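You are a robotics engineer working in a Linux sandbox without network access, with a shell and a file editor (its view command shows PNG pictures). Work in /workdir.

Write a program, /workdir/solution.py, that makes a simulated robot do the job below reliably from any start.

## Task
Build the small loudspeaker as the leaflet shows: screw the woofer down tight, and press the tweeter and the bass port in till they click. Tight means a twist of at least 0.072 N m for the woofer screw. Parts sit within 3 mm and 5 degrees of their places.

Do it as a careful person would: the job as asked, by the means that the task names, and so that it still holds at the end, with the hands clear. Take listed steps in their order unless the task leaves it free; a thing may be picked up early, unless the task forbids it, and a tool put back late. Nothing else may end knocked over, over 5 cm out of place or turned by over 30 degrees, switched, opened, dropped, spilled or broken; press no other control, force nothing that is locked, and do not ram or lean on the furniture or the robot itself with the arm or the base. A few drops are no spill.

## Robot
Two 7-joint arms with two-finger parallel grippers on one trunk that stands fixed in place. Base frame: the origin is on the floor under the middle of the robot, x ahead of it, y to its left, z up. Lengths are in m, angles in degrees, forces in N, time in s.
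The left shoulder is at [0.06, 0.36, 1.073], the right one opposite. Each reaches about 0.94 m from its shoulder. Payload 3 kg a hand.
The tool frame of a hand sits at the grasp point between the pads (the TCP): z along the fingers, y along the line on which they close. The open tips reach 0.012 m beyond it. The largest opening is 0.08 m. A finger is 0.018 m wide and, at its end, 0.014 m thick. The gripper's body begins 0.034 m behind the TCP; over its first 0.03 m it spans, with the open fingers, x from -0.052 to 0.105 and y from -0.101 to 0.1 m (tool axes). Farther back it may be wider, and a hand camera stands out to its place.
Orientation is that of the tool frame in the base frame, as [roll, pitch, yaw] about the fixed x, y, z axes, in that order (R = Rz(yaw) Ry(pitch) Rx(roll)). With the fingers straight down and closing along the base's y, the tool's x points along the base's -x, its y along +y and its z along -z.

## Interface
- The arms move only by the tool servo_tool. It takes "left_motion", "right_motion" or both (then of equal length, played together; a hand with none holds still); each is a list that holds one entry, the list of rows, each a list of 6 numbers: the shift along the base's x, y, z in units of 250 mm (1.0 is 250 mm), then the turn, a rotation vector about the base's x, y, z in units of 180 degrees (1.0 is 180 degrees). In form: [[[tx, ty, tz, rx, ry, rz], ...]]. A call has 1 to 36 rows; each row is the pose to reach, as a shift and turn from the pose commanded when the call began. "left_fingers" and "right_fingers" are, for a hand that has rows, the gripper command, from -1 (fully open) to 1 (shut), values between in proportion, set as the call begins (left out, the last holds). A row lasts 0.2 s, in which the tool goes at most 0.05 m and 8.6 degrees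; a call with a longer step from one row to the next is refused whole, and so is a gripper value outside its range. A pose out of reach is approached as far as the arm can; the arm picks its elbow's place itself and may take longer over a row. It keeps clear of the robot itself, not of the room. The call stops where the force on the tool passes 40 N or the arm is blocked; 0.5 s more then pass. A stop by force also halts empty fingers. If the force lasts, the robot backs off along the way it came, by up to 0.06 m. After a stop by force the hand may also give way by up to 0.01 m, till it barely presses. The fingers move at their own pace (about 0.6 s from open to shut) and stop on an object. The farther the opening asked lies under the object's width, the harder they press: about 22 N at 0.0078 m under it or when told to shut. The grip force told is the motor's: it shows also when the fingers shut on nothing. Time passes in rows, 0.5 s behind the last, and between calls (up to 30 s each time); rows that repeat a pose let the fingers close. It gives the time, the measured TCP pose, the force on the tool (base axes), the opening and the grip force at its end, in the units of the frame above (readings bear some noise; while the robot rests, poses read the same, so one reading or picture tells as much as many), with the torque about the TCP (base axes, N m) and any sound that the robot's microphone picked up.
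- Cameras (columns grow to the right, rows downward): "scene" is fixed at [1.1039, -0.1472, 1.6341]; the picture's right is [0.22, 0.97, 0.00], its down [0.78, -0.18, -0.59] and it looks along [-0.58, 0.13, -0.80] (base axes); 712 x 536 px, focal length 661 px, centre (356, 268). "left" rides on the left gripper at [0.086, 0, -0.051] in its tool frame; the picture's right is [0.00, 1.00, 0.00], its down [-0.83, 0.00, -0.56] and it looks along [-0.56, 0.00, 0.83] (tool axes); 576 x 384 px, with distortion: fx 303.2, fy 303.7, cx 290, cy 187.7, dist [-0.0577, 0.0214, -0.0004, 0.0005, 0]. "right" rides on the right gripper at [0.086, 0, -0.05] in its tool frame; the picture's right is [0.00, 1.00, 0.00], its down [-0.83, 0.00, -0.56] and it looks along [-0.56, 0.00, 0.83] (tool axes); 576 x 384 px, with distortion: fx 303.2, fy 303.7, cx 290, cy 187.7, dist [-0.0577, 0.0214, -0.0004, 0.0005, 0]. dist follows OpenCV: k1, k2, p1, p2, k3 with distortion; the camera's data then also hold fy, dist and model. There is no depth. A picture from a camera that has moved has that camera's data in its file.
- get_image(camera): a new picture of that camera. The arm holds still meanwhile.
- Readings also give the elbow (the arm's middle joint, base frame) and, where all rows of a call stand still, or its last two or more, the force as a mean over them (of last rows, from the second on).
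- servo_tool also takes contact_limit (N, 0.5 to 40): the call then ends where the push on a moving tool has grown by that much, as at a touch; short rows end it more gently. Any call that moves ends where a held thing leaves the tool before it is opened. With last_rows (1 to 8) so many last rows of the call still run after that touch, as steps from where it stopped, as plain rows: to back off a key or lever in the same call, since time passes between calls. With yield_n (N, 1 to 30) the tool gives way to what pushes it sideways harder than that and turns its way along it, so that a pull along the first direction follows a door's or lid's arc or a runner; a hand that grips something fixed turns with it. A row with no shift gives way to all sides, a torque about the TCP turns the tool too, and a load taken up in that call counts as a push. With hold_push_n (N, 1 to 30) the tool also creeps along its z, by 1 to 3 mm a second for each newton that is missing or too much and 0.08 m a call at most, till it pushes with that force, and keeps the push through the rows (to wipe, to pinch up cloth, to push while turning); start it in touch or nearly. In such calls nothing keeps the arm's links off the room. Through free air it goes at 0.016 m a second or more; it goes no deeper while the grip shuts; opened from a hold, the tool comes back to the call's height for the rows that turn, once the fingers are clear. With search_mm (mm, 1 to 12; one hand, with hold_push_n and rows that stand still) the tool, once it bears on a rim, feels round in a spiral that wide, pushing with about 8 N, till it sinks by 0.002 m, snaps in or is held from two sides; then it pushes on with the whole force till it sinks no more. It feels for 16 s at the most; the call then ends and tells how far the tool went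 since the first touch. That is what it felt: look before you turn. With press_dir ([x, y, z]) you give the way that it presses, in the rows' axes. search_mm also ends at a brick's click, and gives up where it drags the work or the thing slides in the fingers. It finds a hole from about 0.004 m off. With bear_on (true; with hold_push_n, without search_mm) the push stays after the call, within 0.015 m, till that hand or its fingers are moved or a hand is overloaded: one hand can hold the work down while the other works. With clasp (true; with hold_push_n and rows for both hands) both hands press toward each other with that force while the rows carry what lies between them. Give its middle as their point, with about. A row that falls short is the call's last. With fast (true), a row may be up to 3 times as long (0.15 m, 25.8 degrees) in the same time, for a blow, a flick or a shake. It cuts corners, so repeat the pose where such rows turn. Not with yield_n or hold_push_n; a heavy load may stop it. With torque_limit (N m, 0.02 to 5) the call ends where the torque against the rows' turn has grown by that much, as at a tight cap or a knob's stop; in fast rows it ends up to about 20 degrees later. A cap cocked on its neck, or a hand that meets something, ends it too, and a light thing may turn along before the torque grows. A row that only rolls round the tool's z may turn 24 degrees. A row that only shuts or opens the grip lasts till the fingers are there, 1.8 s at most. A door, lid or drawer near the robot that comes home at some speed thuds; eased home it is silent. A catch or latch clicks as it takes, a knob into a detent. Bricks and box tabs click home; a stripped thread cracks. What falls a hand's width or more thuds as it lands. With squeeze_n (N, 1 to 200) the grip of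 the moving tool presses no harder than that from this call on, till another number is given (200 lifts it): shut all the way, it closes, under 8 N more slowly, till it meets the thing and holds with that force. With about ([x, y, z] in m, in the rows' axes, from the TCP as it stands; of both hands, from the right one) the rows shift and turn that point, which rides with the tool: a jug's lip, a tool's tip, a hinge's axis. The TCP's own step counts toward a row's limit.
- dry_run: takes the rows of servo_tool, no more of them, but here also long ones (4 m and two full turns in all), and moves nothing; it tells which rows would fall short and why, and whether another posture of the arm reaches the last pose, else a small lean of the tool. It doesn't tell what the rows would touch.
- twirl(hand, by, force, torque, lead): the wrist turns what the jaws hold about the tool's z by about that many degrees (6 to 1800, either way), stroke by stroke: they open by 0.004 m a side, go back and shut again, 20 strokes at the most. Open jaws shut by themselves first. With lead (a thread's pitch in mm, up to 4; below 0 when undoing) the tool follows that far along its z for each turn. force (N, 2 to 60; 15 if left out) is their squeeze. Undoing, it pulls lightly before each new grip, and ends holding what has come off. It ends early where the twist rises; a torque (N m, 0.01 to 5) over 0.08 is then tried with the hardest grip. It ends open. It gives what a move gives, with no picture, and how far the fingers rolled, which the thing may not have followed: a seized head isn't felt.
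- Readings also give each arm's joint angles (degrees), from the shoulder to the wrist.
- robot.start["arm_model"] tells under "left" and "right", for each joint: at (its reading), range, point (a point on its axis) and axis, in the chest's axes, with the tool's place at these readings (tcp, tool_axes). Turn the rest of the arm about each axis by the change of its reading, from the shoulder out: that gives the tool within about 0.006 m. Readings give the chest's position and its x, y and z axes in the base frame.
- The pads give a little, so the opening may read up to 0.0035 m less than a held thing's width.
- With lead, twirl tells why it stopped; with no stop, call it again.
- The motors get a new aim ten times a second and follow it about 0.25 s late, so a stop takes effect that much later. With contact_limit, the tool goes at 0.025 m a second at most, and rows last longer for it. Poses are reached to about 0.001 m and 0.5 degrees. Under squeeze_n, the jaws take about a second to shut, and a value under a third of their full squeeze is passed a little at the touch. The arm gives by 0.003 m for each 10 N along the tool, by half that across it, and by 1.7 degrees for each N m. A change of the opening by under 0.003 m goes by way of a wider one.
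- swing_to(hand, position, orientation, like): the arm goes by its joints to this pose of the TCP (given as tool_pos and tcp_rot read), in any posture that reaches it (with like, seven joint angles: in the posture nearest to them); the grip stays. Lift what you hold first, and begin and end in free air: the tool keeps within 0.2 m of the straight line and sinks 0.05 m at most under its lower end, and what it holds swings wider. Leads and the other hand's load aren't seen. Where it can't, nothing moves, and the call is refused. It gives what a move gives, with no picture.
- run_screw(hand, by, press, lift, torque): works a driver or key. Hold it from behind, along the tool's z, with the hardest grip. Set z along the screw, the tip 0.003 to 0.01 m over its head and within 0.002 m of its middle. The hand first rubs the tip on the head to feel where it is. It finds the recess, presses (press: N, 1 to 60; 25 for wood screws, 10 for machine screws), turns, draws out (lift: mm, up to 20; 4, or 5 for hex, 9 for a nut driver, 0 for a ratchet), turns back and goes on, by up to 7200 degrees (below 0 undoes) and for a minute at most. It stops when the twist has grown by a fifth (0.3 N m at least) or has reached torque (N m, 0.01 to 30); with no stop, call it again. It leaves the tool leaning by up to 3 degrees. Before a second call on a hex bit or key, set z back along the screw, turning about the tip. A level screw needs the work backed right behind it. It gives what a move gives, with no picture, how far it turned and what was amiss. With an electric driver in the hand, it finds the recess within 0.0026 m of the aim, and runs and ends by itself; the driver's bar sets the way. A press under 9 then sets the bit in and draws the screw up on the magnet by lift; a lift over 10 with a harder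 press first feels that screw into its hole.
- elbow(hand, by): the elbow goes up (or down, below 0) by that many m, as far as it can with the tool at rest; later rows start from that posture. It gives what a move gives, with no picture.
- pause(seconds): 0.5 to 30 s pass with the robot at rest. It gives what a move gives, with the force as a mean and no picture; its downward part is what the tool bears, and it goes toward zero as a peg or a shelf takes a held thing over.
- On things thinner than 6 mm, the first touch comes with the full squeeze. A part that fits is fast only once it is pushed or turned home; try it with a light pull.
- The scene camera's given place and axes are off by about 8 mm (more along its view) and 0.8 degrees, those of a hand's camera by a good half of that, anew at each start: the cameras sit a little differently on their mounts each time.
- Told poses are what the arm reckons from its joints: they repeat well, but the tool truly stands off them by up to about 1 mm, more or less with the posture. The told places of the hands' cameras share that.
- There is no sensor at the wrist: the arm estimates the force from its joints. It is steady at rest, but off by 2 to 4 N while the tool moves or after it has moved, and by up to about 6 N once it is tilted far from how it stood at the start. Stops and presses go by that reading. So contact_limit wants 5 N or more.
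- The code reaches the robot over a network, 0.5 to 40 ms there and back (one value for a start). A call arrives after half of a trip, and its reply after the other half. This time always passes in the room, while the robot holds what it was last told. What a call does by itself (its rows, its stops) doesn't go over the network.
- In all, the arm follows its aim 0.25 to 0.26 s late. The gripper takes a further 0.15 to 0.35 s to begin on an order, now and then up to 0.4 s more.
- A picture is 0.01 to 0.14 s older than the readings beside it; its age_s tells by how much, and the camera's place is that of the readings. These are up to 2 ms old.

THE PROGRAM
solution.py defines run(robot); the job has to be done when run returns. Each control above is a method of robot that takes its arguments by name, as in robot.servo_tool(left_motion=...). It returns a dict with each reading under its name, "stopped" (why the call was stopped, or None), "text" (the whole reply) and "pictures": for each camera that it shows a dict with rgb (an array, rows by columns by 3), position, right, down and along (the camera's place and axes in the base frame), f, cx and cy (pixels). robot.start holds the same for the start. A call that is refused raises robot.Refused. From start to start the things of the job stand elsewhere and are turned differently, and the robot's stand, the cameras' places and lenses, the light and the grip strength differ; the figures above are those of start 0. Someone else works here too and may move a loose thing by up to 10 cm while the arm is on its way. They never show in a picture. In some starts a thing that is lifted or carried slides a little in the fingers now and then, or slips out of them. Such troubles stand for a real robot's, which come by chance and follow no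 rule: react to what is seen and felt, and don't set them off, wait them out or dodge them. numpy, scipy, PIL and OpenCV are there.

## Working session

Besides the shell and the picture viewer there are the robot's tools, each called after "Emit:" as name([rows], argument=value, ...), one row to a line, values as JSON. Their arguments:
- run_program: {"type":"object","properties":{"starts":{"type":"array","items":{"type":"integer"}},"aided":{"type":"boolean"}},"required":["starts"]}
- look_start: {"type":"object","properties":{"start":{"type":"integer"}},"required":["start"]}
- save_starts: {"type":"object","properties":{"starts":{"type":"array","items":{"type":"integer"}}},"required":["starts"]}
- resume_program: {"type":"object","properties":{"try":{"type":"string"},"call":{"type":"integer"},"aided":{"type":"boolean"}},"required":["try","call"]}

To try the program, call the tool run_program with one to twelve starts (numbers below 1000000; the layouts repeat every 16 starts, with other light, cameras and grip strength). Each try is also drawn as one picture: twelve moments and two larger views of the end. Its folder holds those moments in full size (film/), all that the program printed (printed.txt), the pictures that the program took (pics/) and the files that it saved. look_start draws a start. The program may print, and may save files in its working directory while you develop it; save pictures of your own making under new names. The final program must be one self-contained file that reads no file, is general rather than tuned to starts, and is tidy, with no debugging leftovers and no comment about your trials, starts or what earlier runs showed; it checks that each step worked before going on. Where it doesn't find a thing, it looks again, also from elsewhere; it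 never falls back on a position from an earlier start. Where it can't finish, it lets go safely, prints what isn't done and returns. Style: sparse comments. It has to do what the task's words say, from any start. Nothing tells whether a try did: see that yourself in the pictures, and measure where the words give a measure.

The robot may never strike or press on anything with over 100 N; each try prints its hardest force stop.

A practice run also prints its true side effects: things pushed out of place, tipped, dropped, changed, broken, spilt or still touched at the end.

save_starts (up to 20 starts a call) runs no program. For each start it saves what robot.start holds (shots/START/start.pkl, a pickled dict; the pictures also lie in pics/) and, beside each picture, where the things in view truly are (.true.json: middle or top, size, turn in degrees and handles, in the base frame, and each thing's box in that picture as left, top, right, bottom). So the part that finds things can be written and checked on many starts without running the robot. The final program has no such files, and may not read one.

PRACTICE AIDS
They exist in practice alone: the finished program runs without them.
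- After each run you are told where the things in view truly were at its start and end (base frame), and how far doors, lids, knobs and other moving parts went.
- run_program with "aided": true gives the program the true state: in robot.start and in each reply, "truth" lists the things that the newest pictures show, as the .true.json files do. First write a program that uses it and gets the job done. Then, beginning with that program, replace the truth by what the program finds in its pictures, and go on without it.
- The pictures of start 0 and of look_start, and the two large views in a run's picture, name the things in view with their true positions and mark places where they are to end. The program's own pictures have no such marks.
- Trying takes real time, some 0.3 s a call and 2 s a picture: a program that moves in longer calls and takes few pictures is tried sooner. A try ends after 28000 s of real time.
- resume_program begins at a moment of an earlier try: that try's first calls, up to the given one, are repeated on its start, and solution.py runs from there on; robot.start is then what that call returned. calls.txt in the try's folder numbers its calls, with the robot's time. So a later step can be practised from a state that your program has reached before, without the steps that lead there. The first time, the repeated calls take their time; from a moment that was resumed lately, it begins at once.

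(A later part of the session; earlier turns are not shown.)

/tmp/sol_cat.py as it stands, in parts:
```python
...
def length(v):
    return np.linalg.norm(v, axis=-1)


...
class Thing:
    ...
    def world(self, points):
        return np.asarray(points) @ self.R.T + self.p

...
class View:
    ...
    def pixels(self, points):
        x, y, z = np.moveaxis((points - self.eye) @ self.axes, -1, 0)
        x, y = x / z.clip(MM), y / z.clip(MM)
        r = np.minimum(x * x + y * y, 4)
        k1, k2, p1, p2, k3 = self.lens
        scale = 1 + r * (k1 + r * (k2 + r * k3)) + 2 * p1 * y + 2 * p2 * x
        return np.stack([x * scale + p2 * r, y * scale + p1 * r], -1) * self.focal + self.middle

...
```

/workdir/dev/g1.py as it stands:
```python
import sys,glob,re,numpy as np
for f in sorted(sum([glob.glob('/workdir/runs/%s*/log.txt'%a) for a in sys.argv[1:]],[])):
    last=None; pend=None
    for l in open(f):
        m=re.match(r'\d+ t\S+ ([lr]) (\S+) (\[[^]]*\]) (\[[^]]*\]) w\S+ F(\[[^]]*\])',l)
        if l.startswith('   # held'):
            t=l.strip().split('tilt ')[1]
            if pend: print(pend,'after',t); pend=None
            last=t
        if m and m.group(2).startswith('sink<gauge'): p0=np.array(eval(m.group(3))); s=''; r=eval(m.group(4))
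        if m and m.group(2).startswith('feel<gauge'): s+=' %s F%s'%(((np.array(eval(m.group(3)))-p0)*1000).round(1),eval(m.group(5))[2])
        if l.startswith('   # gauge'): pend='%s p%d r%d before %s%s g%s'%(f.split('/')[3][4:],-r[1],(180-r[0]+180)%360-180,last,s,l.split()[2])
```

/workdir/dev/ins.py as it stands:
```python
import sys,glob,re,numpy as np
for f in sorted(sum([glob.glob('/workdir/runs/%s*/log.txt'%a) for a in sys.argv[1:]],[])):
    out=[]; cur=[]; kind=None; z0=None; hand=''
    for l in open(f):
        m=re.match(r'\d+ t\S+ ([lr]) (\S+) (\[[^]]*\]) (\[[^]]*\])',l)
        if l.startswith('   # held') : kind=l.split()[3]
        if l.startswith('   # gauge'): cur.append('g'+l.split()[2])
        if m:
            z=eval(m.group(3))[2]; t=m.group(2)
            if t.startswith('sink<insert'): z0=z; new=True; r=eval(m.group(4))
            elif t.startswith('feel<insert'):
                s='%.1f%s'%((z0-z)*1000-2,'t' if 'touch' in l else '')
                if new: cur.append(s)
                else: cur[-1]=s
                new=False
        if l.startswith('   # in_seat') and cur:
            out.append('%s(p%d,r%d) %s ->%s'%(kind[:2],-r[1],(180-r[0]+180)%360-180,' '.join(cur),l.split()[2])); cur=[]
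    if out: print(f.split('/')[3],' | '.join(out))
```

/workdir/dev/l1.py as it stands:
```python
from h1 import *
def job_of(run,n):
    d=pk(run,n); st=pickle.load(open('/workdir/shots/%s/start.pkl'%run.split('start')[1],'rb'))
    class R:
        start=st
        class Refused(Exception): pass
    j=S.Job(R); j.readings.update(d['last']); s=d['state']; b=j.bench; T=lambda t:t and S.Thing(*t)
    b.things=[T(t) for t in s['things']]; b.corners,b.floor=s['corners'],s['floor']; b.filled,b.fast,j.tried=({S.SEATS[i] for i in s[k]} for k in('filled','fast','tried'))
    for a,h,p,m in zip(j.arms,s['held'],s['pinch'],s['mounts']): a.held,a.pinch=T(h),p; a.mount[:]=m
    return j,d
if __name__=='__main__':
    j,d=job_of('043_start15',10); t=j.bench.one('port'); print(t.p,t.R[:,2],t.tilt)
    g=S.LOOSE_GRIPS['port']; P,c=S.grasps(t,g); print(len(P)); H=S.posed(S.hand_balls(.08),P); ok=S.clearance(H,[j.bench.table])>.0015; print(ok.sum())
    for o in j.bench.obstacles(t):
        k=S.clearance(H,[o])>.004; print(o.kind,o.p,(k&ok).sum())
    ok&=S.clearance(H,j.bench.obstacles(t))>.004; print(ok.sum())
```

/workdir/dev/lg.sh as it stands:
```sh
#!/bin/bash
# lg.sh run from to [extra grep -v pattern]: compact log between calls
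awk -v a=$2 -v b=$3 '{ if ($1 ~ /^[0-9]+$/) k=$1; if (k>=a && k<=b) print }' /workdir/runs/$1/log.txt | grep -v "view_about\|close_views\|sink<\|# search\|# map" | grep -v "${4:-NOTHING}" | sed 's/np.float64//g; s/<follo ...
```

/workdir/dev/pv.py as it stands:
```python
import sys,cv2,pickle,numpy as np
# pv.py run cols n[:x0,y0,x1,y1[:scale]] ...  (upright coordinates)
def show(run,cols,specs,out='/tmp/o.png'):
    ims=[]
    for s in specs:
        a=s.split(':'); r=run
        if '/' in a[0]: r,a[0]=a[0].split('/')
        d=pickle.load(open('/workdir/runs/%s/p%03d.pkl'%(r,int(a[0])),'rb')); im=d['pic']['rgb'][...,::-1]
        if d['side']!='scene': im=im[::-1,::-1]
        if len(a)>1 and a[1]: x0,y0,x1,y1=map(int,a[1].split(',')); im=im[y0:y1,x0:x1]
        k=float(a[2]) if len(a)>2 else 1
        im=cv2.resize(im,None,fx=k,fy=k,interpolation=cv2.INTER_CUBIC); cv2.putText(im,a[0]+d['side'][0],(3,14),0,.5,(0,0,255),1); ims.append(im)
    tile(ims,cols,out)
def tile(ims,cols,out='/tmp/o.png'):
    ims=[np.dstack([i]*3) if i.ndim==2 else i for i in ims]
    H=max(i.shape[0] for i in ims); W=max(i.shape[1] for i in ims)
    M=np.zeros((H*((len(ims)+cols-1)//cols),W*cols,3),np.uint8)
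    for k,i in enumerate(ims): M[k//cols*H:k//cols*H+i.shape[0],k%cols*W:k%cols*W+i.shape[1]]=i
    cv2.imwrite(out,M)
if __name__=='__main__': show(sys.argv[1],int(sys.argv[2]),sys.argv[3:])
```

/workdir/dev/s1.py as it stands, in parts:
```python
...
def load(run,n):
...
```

```bash
cd /workdir && f(){ W=170 dev/lg.sh $1 $2 $3 "move<go\|park\|move<approach\|<aim\|rise<\|insert\|release\|move<put\|locate 0... cabinet\|feel<\|retreat" | grep -v "^[0-9]* pic" | sed 's/ q\[[^]]*\]//; s/<grasp<take//; s/<spoilt//; s/ yaw [-0-9.]*//' | awk '!($3 ~ /^fingers/ && prev ~ /^fingers/){print} {prev=$3}'; }; f 055_start4 780 1484 | head -100
```

```text
780 l move<comb<fit [0.5087,-0.0368,0.8906] [-180.0,15.1,-152.1] w0.0077 
781 l move<comb<fit [0.5925,0.0446,0.8897] [-179.8,-36.4,53.5] w0.0077 
782 l move<comb<fit [0.6225,0.0735,0.8491] [179.5,-54.4,0.4] w0.0077 
784 l comb<fit [0.5972,0.0734,0.8471] [-179.6,-54.4,0.1] w0.0077 
   # held 0.28 screw err [-0.3 -0.5  0.4] tilt 17.8/19
   # place (2,(48.0),(0.002))
   # held 0.32 screw err [-0.6 -0.6  0.9] tilt 0.3/1
   # gauge 1.0
   # held 0.29 screw err [-0.2 -0.1  0.1] tilt 0.3/1
   # held 0.29 screw err [-0.2 -0.2  0.4] tilt 0.8/1
   # in_seat 0.67 screw err [-0.2 -0.7 -0.1] tilt 0.2/0 off [-0.3 -0.1 -0.1] 0.0
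809 r move<approach<lay_out [0.8087,-0.0497,0.7769] [-179.9,9.7,173.0] w0.0319 
   # locate 0.39 screw err [4.5 0.3 0.9] tilt 81.0/81
811 r move<approach<lay_out [0.8146,-0.0499,0.7725] [179.6,15.0,171.6] w0.0319 
   # locate 0.44 screw err [-1.9  0.9  0.9] tilt 81.0/81
813 r move<approach<lay_out [0.8063,-0.0485,0.7746] [-179.8,10.2,163.2] w0.0319 
   # locate 0.55 screw err [-0.7  0.7  0.9] tilt 81.0/81
817 r fingers<lay_out [0.809,-0.0477,0.7488] [-180.0,10.3,163.2] w0.0029 
819 r move<put_down<lay_out [0.8082,-0.0485,0.94] [-179.8,10.1,163.3] w0.0029 
820 r move<put_down<lay_out [0.3902,0.042,0.7859] [-179.9,10.7,133.1] w0.0029 
821 r move<put_down<lay_out [0.3902,0.0423,0.7643] [-180.0,10.1,133.1] w0.0029 
   # locate 0.42 screw err [-1.2  1.1  0.8] tilt 81.0/81
828 l move<approach [0.3902,0.0442,0.7755] [179.8,9.9,43.0] w0.0187 
   # locate 0.34 screw err [-0.2  0.3  0.8] tilt 81.0/81
832 l fingers [0.3911,0.0437,0.745] [179.7,9.9,43.1] w0.0077 
834 l move<comb<fit [0.3904,0.0435,0.8649] [179.8,9.9,43.1] w0.0077 
835 l move<comb<fit [0.4858,-0.101,0.8647] [-179.9,-51.0,-176.2] w0.0077 
836 l move<comb<fit [0.4864,-0.1012,0.8491] [-179.8,-51.0,-176.0] w0.0077 
   # locate raised Trouble('the cabinet is not where it was seen') last share 0.28
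   # SETBACK Trouble('the cabinet is not where it was seen') 
870 l move<comb<fit [0.4721,0.0696,0.8495] [179.8,-43.2,-175.7] w0.0077 
872 l comb<fit [0.499,0.0709,0.8491] [-179.9,-43.1,-176.0] w0.0077 
   # held 0.21 screw err [-4.1 -1.4 -0.4] tilt 6.9/27
   # place (0,(128.0),(0.002))
   # locate raised Trouble('the cabinet is not where it was seen') last share 0.20
   # SETBACK Trouble('the cabinet is not where it was seen') 
   # place (0,(128.0),(0.002))
   # held 0.22 screw err [-2.7  2.7  0.2] tilt 0.7/28
   # gauge 2.0
   # held 0.19 screw err [-2.7  2.1 -1.9] tilt 0.1/27
   # held 0.20 screw err [-3.1  2.7 -2.3] tilt 0.1/27
   # held 0.20 screw err [-2.8  2.  -2.4] tilt 0.3/27
   # held 0.21 screw err [-3.4  2.7 -2.3] tilt 0.3/26
   # held 0.20 screw err [-3.7  1.9 -2.4] tilt 0.3/26
   # held 0.18 screw err [-3.3  2.5 -2.6] tilt 0.3/26
   # held 0.18 screw err [-3.4  2.4 -1.9] tilt 0.1/26
   # held 0.22 screw err [-3.4  2.6 -2.5] tilt 0.2/26
   # held 0.17 screw err [-3.6  2.7 -2.5] tilt 0.2/26
   # held 0.23 screw err [-3.6  2.8 -2.1] tilt 0.4/26
   # held 0.21 screw err [-3.4  2.2 -2. ] tilt 0.5/26
   # held 0.21 screw err [-3.7  2.1 -2.5] tilt 0.1/25
   # held 0.21 screw err [-4.1  1.7 -2. ] tilt 0.3/25
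   # SETBACK Trouble('the screw did not go in') 
   # in_seat 0.24 screw err [ 0.2 61.4  1.5] tilt 12.4/0 off [0.1 1.6 1.8] -0.1
1066 l move<put_down<set_down<empty_hands [0.6344,0.1597,0.7742] [179.8,-30.0,-104.7] w0.0077 
   # locate 0.30 screw err [-3.  -2.3  6.5] tilt 17.8/81
1071 l move<approach<lay_out [0.6288,0.1549,0.7824] [-179.9,-10.1,-76.2] w0.0317 
   # locate raised Trouble('the screw is not where it was seen') last share 0.21
   # SETBACK Trouble('the screw is not where it was seen') 
   # in_seat 0.28 screw err [ 0.1 61.9  1.6] tilt 11.9/0 off [0.  1.8 1.8] 0.0
1125 l move<approach<lay_out [0.632,0.1559,0.7745] [-180.0,-0.3,77.6] w0.0317 
   # locate 0.57 screw err [-0.9 -0.2  0.9] tilt 81.0/81
1129 l fingers<lay_out [0.6316,0.1534,0.7447] [179.9,-0.3,77.6] w0.0077 
1131 l move<put_down<lay_out [0.6318,0.1533,0.865] [-180.0,-0.3,77.6] w0.0077 
1132 l move<put_down<lay_out [0.4053,0.0488,0.7602] [-179.8,0.0,47.5] w0.0077 
   # locate 0.49 screw err [0.1 0.3 0.7] tilt 80.7/81
1137 l move<approach [0.4054,0.0498,0.7891] [-179.8,0.0,47.4] w0.0187 
1138 l move<approach [0.4027,0.0444,0.7765] [179.6,-29.9,47.5] w0.0187 
   # locate 0.37 screw err [-0.6 -0.9  0.7] tilt 80.7/81
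1142 l fingers [0.4014,0.0442,0.7464] [179.7,-30.2,47.4] w0.0077 
1144 l move<comb<fit [0.4014,0.0444,0.761] [179.7,-30.2,47.4] w0.0077 
1145 l move<comb<fit [0.4835,0.0767,0.8509] [179.9,14.4,-0.5] w0.0077 
1147 l comb<fit [0.5101,0.0762,0.8501] [179.9,14.5,-0.4] w0.0077 
   # held 0.59 screw err [-4.6  0.2 -1.2] tilt 9.7/37
   # place (0,(-80.0),(0.002))
   # held 0.48 screw err [ 0.6 -4.6 -0.4] tilt 2.9/27
   # held 0.41 screw err [ 0.4 -4.6 -0. ] tilt 0.3/27
   # gauge -5.8
   # held 0.42 screw err [-0.8  0.2  1.2] tilt 0.4/30
   # held 0.29 screw err [-0.3  0.6  0.2] tilt 2.4/30
   # held 0.38 screw err [-0.3 -0.2  0.8] tilt 0.4/30
   # held 0.35 screw err [-0.9  0.8  1.2] tilt 0.3/32
   # held 0.33 screw err [-0.4  0.6  0.5] tilt 0.3/32
   # held 0.33 screw err [-0.5  0.9  0.7] tilt 0.2/32
   # held 0.35 screw err [-0.9  0.2  0.1] tilt 0.3/38
   # held 0.29 screw err [-0.2 -1.2 -0.9] tilt 0.5/48
   # held 0.37 screw err [-0.7 -1.   0.8] tilt 0.3/59
   # in_seat 0.44 screw err [-1.  -6.4 -3.8] tilt 12.0/75 off [-1.9 -0.  -0.6] -0.2
1232 l fingers<take_back<fit [0.5353,0.0308,0.8763] [176.6,23.8,99.2] w0.0 
   # SETBACK Trouble('the screw is not in its place') 
   # in_seat 0.37 screw err [-0.1 -6.6 -5.2] tilt 0.0/75 off [ 0.9 -0.3 -2.2] 0.0
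1287 l move<approach<make_room [0.3953,0.1271,0.8248] [179.9,9.8,20.1] w0.0504 
   # locate 0.61 port err [-1.3 -0.5  0.5] tilt 0.0/0
1291 l fingers<make_room [0.3949,0.1274,0.7951] [179.9,9.8,19.9] w0.0343 
   # gripped 0.54 port err [-0.2 -0.2 -0.6] tilt 0.6/0 hand [-160.1   -9.8    0.1]
1294 l move<put_down<set_down<make_room [0.3951,0.1272,0.8248] [179.9,9.8,19.9] w0.0343 
1295 l move<put_down<set_down<make_room [0.454,0.1257,0.8111] [180.0,9.3,5.3] w0.0343 
   # locate 0.71 port err [ 0.6 -0.2  0.5] tilt 0.0/0
1303 r move<approach [0.423,0.049,0.8925] [179.7,-24.3,-22.4] w0.0187 
1304 r move<approach [0.4103,0.1479,0.7759] [-179.9,-30.1,13.9] w0.0187 
```

```bash
cd /workdir && grep -n " pic " runs/055_start4/log.txt | awk -F'[: ]' '($2>=778 && $2<=960) || ($2>=1140 && $2<=1200) {print $2":"$4,$6}' | grep -v "view_about\|close" | cut -c1-16 | tr '\n' ';'; cd dev; python - <<'EOF'
from s1 import *
from pv import tile
import cv2
ims=[]
for n in (242,243,244,266,267,277,278,279,332,333,334,335):
    j,arm,v,T=load('055_start4',n); d=pk('055_start4',n)
    if not arm.held: continue
    p,R=arm.frame; u=v.pixels(p+R@[0,0,.016]); K=3
    im=cv2.getRectSubPix(d['pic']['rgb'][...,::-1].copy(),(64,90),tuple(map(float,u))); im=np.uint8(255*(im/255)**.6)
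    im=cv2.resize(im,None,fx=K,fy=K,interpolation=cv2.INTER_CUBIC)
    for z in (0,.018):
        q=(v.pixels(arm.load.world([0,0,z]))-u+[31.5,44.5]+.5)*K; cv2.circle(im,tuple(np.int32(q)),2,(0,255,0),-1)
    t=min(T,key=lambda t:S.length(np.array(t['centre'])-p)); q=(v.pixels(np.array(t['centre']))-u+[32,45])*K; cv2.circle(im,tuple(np.int32(q)),2,(0,0,255),-1)
    im=im[::-1,::-1].copy(); cv2.putText(im,'%d lean%d'%(n,arm.lean),(2,12),0,.45,(0,0,255),1); ims.append(im)
tile(ims,6)
EOF
```

```text
783:242 comb<fit;786:243 comb<fit;789:244 aim<gaug;796:245 aim<inse;803:246 still_up;806:247 fit;810:248 grasp<ta;812:249 grasp<ta;814:250 grasp<ta;825:251 put_down;829:252 grasp<ta;837:253 comb<fit;871:265 comb<fit;874:266 comb<fit;877:267 aim<gaug;910:279 aim<gaug;917:280 aim<inse;926:281 aim<inse;935:282 aim<inse;944:283 aim<inse;953:284 aim<inse;1146:330 comb<fi;1149:331 comb<fi;1152:332 aim<gau;1155:333 aim<gau;1162:334 aim<ins;1164:335 aim<ins;1173:336 aim<ins;1182:337 aim<ins;1191:338 aim<ins;
```

View /tmp/o.png

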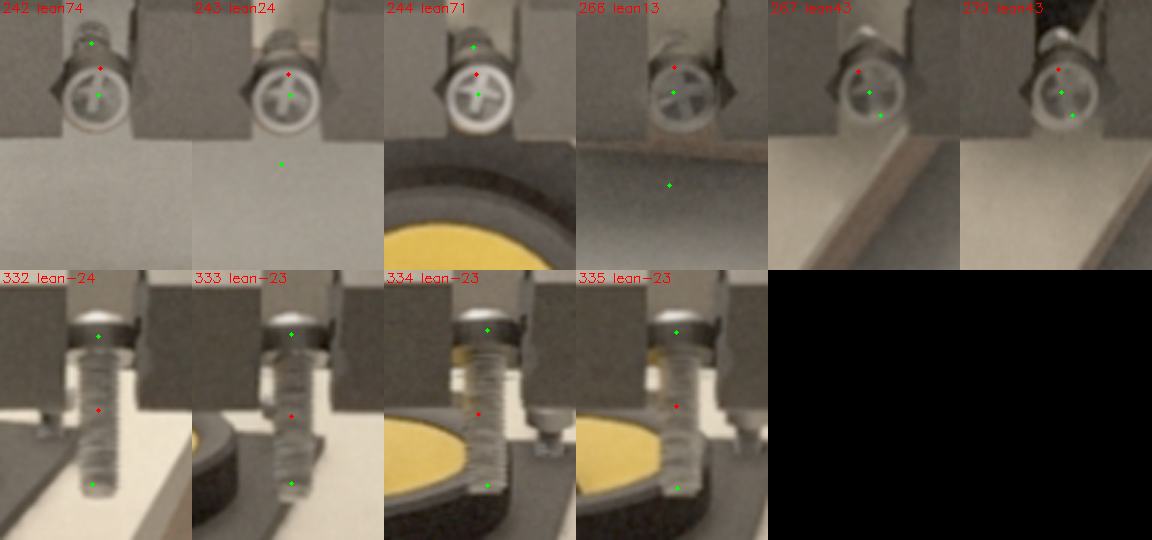

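```bash
cd /workdir && grep -E "^(782|784|785|870|872|1145|1147|1148) " runs/055_start4/log.txt | cut -c1-190; cd dev; python - <<'EOF'
from l1 import *
for n in (242,243,265,266,330,331):
    d=pk('055_start4',n); T=d['last']['truth']; p=np.array(d['last'][d['side']+'_tool_pos'])
    t=min([t for t in T if t['name']=='woofer screw'],key=lambda t:S.length(np.array(t['centre'])-p))
    print(n,[(c['centre'],c['yaw']) for c in T if 'cabinet' in c['name']],t['centre'],t.get('tilt'),((np.array(t['centre'])-p)*1000).round(1),d['state']['pinch'][d['side']=='left']*1000)
EOF
```

```text
782 t1854.7 l move<follow_route<travel<comb<fit [0.6225, 0.0735, 0.8491] [179.5, -54.4, 0.4] w0.0077 F[0.6, -1.9, -1.2] q[3, 31, 27, 121, -128, 38, -40] 
784 t1859.8 l comb<fit [0.5972, 0.0734, 0.8471] [-179.6, -54.4, 0.1] w0.0077 F[3.8, 1.3, -2.0] q[4, 29, 27, 125, -128, 40, -39] 
785 t1860.8 l rise<comb<fit [0.5959, 0.0728, 0.8669] [-179.7, -54.2, 0.1] w0.0077 F[2.5, -1.2, -2.3] q[4, 26, 27, 126, -125, 38, -40] 
870 t2028.1 l move<follow_route<travel<comb<fit [0.4721, 0.0696, 0.8495] [179.8, -43.2, -175.7] w0.0077 F[-1.4, -2.4, -0.3] q[13, 34, 16, 107, 14, 78, 26] 
872 t2033.3 l comb<fit [0.499, 0.0709, 0.8491] [-179.9, -43.1, -176.0] w0.0077 F[-2.6, 0.3, 0.1] q[13, 37, 15, 101, 13, 81, 26] 
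1145 t2491.1 l move<follow_route<travel<comb<fit [0.4835, 0.0767, 0.8509] [179.9, 14.4, -0.5] w0.0077 F[0.4, 1.5, 0.3] q[5, 22, 27, 126, -3, 46, -147] 
1147 t2496.2 l comb<fit [0.5101, 0.0762, 0.8501] [179.9, 14.5, -0.4] w0.0077 F[-2.3, 1.3, 2.9] q[5, 25, 26, 121, -5, 49, -147] 
1148 t2497.2 l rise<comb<fit [0.5116, 0.0761, 0.8703] [179.9, 14.4, -0.5] w0.0077 F[0.6, 2.7, 0.4] q[4, 23, 26, 121, -4, 51, -148] 
242 [([0.556, -0.012, 0.78], 0.0)] [0.628, 0.074, 0.835] 21 [  5.5   0.5 -14.1] [ 0.11 -0.   10.4 ]
243 [([0.548, -0.011, 0.78], 4.0)] [0.602, 0.073, 0.853] 19 [  6.1   0.2 -13.9] [ 0.11 -0.   10.4 ]
265 [([0.548, -0.011, 0.78], 4.0)] [0.47, 0.07, 0.834] 27 [ -2.1   0.4 -15.5] [-0.12 -0.   10.08]
266 [([0.557, -0.008, 0.78], 0.0)] [0.497, 0.071, 0.854] 27 [ -2.4  -0.5 -15.1] [-0.12 -0.   10.08]
330 [([0.557, -0.008, 0.78], 0.0)] [0.481, 0.077, 0.835] 37 [ -2.5   0.3 -15.9] [-5.22  0.   10.14]
331 [([0.564, -0.007, 0.78], -4.0)] [0.51, 0.076, 0.855] 37 [ -1.6  -0.1 -15.3] [-5.22  0.   10.14]
```

```bash
cd /workdir && python dev/g1.py 054 2>&1 | tail -4; cd dev; python - <<'EOF'
from l1 import *
import glob
last={}
for n in range(1,len(glob.glob('/workdir/runs/055_start9/p*.pkl'))+1):
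    d=pk('055_start9',n)
    for t in d['last'].get('truth',[]):
        k=t['name']
        if k in ('woofer screw',) or 'valve' in k or 'shaft' in k or 'bar' in k: continue
        c=np.array(t['centre'])
        if k in last and S.length(c-last[k])>.003: print(n,d['call'],d['tag'][:25],k,last[k],'->',c)
        last[k]=c
EOF
cd ..; W=170 dev/lg.sh 055_start9 38 47 | head -12;  grep -E "^(4[0-7]) " runs/055_start9/log.txt | cut -c1-170
```

```text
start7 p-19 r-2 before 2.5/2 [ 0.3 -0.9 -5.4] F-0.4 [ 0.8 -0.2 -5.5] F6.2 g-3.6 after 5.9/2
start7 p30 r0 before 0.5/1 [-0.3  1.2 -4.7] F2.2 [-0.2  0.3 -4.6] F1.9 g-0.2 after 0.3/2
start7 p39 r0 before 0.3/0 [ 0.3  0.3 -4.8] F2.0 [ 0.5  0.5 -4.8] F1.9 g-1.2 after 0.2/1
start7 p14 r-4 before 0.9/5 [ 0.8 -0.2 -5.5] F5.5 g-2.3 after 2.5/5
22 62 aim<insert<fit woofer [0.4  0.03 0.75] -> [ 0.56 -0.    0.87]
23 72 fit woofer [ 0.56 -0.    0.87] -> [ 0.56 -0.    0.82]
59 202 drag<make_room<fetch<fit electric cross screwdriver [0.71 0.09 0.89] -> [0.69 0.18 0.89]
59 202 drag<make_room<fetch<fit yellow screwdriver block [0.71 0.09 0.77] -> [0.69 0.18 0.77]
136 452 drag<make_room<fetch<fit loudspeaker cabinet [ 0.56 -0.    0.78] -> [ 0.58 -0.05  0.78]
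136 452 drag<make_room<fetch<fit woofer [ 0.56 -0.    0.82] -> [ 0.58 -0.05  0.82]
174 612 view_about<survey<look_ro loudspeaker cabinet [ 0.58 -0.05  0.78] -> [ 0.58 -0.04  0.78]
174 612 view_about<survey<look_ro woofer [ 0.58 -0.05  0.82] -> [ 0.58 -0.04  0.82]
227 762 drag<make_room<fetch<fit loudspeaker cabinet [ 0.58 -0.04  0.78] -> [ 0.49 -0.04  0.78]
227 762 drag<make_room<fetch<fit woofer [ 0.58 -0.04  0.82] -> [ 0.49 -0.04  0.82]
40 pic 17 right view_about<calibrate<look_round
41 t105.5 r move<follow_route<park<travel<close_views<clear_doubts<look_round [0.4801, -0.3792, 1.2] [180.0, 0.1, -179.7] w0.08 F[0.7, 0.5, 0.0] q[27, -28, -24, 125, -11,
42 t107.0 r swing_home<park<travel<close_views<clear_doubts<look_round [0.4802, -0.3804, 1.1998] [180.0, -0.2, -179.8] w0.08 F[-0.1, 1.8, -0.8] q[-1, -25, -1, 125, -1, 80
43 t110.9 l move<follow_route<travel<close_views<clear_doubts<look_round [0.7911, 0.025, 0.8787] [-179.7, 4.9, -179.9] w0.08 F[0.7, 1.2, 0.1] q[21, 61, 7, 53, -9, 62, 28]
44 pic 18 left close_views<clear_doubts<look_round
45 t114.9 l retreat<travel<close_views<clear_doubts<look_round [0.7894, 0.0264, 1.0464] [-179.7, 4.9, -179.9] w0.08 F[-0.6, -0.5, 0.7] q[23, 60, 6, 30, -8, 86, 26] ['left
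46 t118.0 l swing_home<retreat<travel<close_views<clear_doubts<look_round [0.4999, 0.3105, 1.2897] [-180.0, 0.1, 179.9] w0.08 F[-0.8, -1.3, -0.1] q[3, -19, 3, 107, 1, 92,
47 t123.7 l move<follow_route<travel<close_views<clear_doubts<look_round [0.7849, 0.0545, 0.955] [179.9, -22.6, 18.6] w0.08 F[-0.8, -2.4, -1.6] q[14, 43, 16, 78, -35, 48,
```

```bash
cd /workdir && grep -h "# gauge" runs/04[89]*/log.txt runs/05[0-4]*/log.txt | awk '{print $3}' | sort -n | tr '\n' ' '; echo; python dev/ins.py 054 | cut -c1-200; grep -B12 -A3 "gauge -3.6" runs/054_start7/log.txt | cut -c1-170
```

```text
-3.6 -2.3 -1.6 -1.2 -1.2 -1.1 -0.9 -0.9 -0.8 -0.8 -0.7 -0.6 -0.6 -0.6 -0.5 -0.4 -0.4 -0.2 -0.2 -0.1 -0.1 -0.0 -0.0 0.0 0.2 0.2 0.3 0.3 0.3 0.4 0.4 0.5 0.8 1.0 1.0 1.0 1.2 1.6 3.7 5.4 
054_start0 wo(p0,r0) 34.5 ->0.91 | sc(p0,r-3) g0.5 9.3 ->0.63 | sc(p35,r0) g-0.0 6.5 ->0.49 | sc(p40,r-1) g-0.9 7.3 ->0.64
054_start1 wo(p0,r0) 33.2 ->0.90 | sc(p3,r-2) g1.0 0.2t 0.5t 0.5t 0.9t 0.3t -0.5t 0.0t -0.2t 9.4 ->0.56 | sc(p5,r1) g-0.8 8.9 ->0.62 | sc(p-18,r0) g0.8 8.6 ->0.63 | sc(p9,r-1) g1.0 8.6 ->0.61 | dr(p1,
054_start2 wo(p0,r0) 34.1 ->0.88 | sc(p2,r1) g-0.1 0.8t 0.8t 8.6 ->0.55 | sc(p35,r-1) g-1.2 7.5 ->0.48 | sc(p33,r2) g-0.2 8.9 ->0.55 | sc(p35,r0) g-0.9 6.9 ->0.56 | dr(p0,r0) 63.8 ->0.59 | tw(p14,r0) 
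054_start3 wo(p0,r0) 33.7 ->0.89 | sc(p-9,r0) g-0.4 8.7 ->0.66 | sc(p10,r-3) g-0.6 9.7 ->0.59 | sc(p16,r0) g-1.1 9.5 ->0.52
054_start4 wo(p0,r0) 34.0 ->0.90 | sc(p10,r4) g-1.6 8.8 ->0.63 | sc(p-9,r2) g3.7 8.5 ->0.62 | sc(p35,r4) g0.4 7.0 ->0.58 | sc(p40,r2) g-0.1 6.3 ->0.69 | dr(p1,r0) 63.5 ->0.70 | tw(p10,r0) 9.6 ->0.83 |
054_start5 wo(p0,r0) 34.8 ->0.85 | sc(p25,r0) g1.6 8.2 ->0.62 | sc(p35,r2) g0.2 7.9 ->0.59 | sc(p-8,r0) g0.4 8.8 ->0.55 | sc(p10,r-2) g-0.5 8.5 ->0.58 | dr(p-1,r0) 63.9 ->0.61 | tw(p-1,r0) 10.4 ->0.78
054_start7 wo(p0,r0) 33.3 ->0.90 | sc(p-13,r-1) g-3.6 1.1t 0.8t 0.8t 9.6 ->0.63 | sc(p30,r0) g-0.2 9.7 ->0.55 | sc(p39,r0) g-1.2 7.2 ->0.69 | sc(p13,r1) g-2.3 2.6 -1.2t 0.0t 8.2 ->0.70 | dr(p0,r0) 64.
   # place (1, np.float64(128.00000000000006), np.float64(0.002))
68 t141.3 l move<follow_route<travel<aim<gauge_beside<fit [0.8425, 0.0737, 0.9481] [-179.7, 20.0, -169.7] w0.008 F[0.1, -0.4, -0.4] q[20, 54, 2, 60, -16, 50, 40] 
69 t147.0 l move<follow_route<travel<aim<gauge_beside<fit [0.6718, 0.0254, 0.9484] [-179.8, 20.3, 27.4] w0.008 F[-1.1, -1.2, -1.0] q[-8, 54, 50, 73, -21, 79, -114] 
70 t150.7 l move<follow_route<travel<aim<gauge_beside<fit [0.5992, 0.005, 0.8672] [-179.5, 19.9, -41.5] w0.008 F[-0.8, -1.1, -0.2] q[-3, 58, 54, 81, -43, 85, -165] 
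71 pic 23 left aim<gauge_beside<fit
   # locate 0.79 cabinet err [ 0.8 -1.   0. ] yaw -0.1 tilt 0.0/0
   # held 0.40 screw err [-2.3  3.1 -1.2] yaw 52.3 tilt 2.5/2
72 t152.1 l move<aim<gauge_beside<fit [0.6014, 0.0052, 0.8688] [-177.1, 19.8, -42.5] w0.008 F[-0.7, -0.3, -0.7] q[-2, 57, 53, 81, -45, 85, -165] 
73 t153.2 l sink<gauge<gauge<gauge_beside<fit [0.6, 0.0039, 0.8585] [-177.2, 19.8, -42.5] w0.008 F[-0.1, -0.8, -0.8] q[-2, 58, 52, 81, -45, 84, -165] 
74 t155.6 l feel<gauge<gauge<gauge_beside<fit [0.6003, 0.003, 0.8531] [-177.2, 19.8, -42.5] w0.008 F[0.7, -1.1, -0.4] q[-1, 58, 52, 81, -46, 84, -165] ['touch']
75 t156.7 l feel<gauge<gauge<gauge_beside<fit [0.6008, 0.0037, 0.853] [-177.2, 19.7, -42.5] w0.008 F[-0.4, -0.1, 6.2] q[-2, 58, 52, 81, -46, 84, -165] 
76 t157.6 l rise<gauge<gauge<gauge_beside<fit [0.6009, 0.0043, 0.8646] [-177.2, 19.8, -42.5] w0.008 F[0.5, -1.1, -1.6] q[-2, 57, 52, 81, -45, 85, -165] 
   # gauge -3.6
77 t158.3 l move<follow_route<travel<aim<insert<fit [0.6008, 0.0046, 0.8803] [-177.2, 19.8, -42.5] w0.008 F[-0.7, -0.3, 0.0] q[-2, 56, 53, 81, -44, 86, -166] 
78 t159.4 l move<follow_route<travel<aim<insert<fit [0.5849, 0.0064, 0.8699] [-176.7, 19.9, -41.9] w0.008 F[-1.5, 0.2, 0.0] q[-3, 55, 53, 86, -44, 84, -163] 
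79 pic 24 left aim<insert<fitgrep: runs/04[89]*/log.txt: No such file or directory
```

```bash
cd /workdir; ls; wc -l src/*.py; cat mk.sh; cat dev/ed.py
```

```text
__pycache__
dev
mk.sh
pics
runs
shots
solution.py
src
src_old_aided
start0
tab.py
  240 src/a_geometry.py
  159 src/b_planning.py
  122 src/d1_looks.py
  251 src/d2_fitting.py
  148 src/d3_search.py
  181 src/d4_bench.py
  194 src/e_arm.py
  698 src/f_job.py
 1993 total
#!/bin/bash
cd /workdir
case $1 in
 dev) cat src/*.py dev/harness.py $2 > solution.py;;
 final) cat src/*.py > solution.py;;
esac
python -m py_compile solution.py && wc -l solution.py
def sub(path, old, new):
    path='/workdir/src/'+path; s=open(path).read(); assert s.count(old)==1, (path, s.count(old), old); open(path,'w').write(s.replace(old,new))
def between(path, a, b, new):
    path='/workdir/src/'+path; s=open(path).read(); assert s.count(a)==1,(path,a); i=s.index(a); j=s.index(b,i); open(path,'w').write(s[:i]+new+s[j:])
A,B,D1,D2,D3,D4,E,F='a_geometry.py b_planning.py d1_looks.py d2_fitting.py d3_search.py d4_bench.py e_arm.py f_job.py'.split()
```

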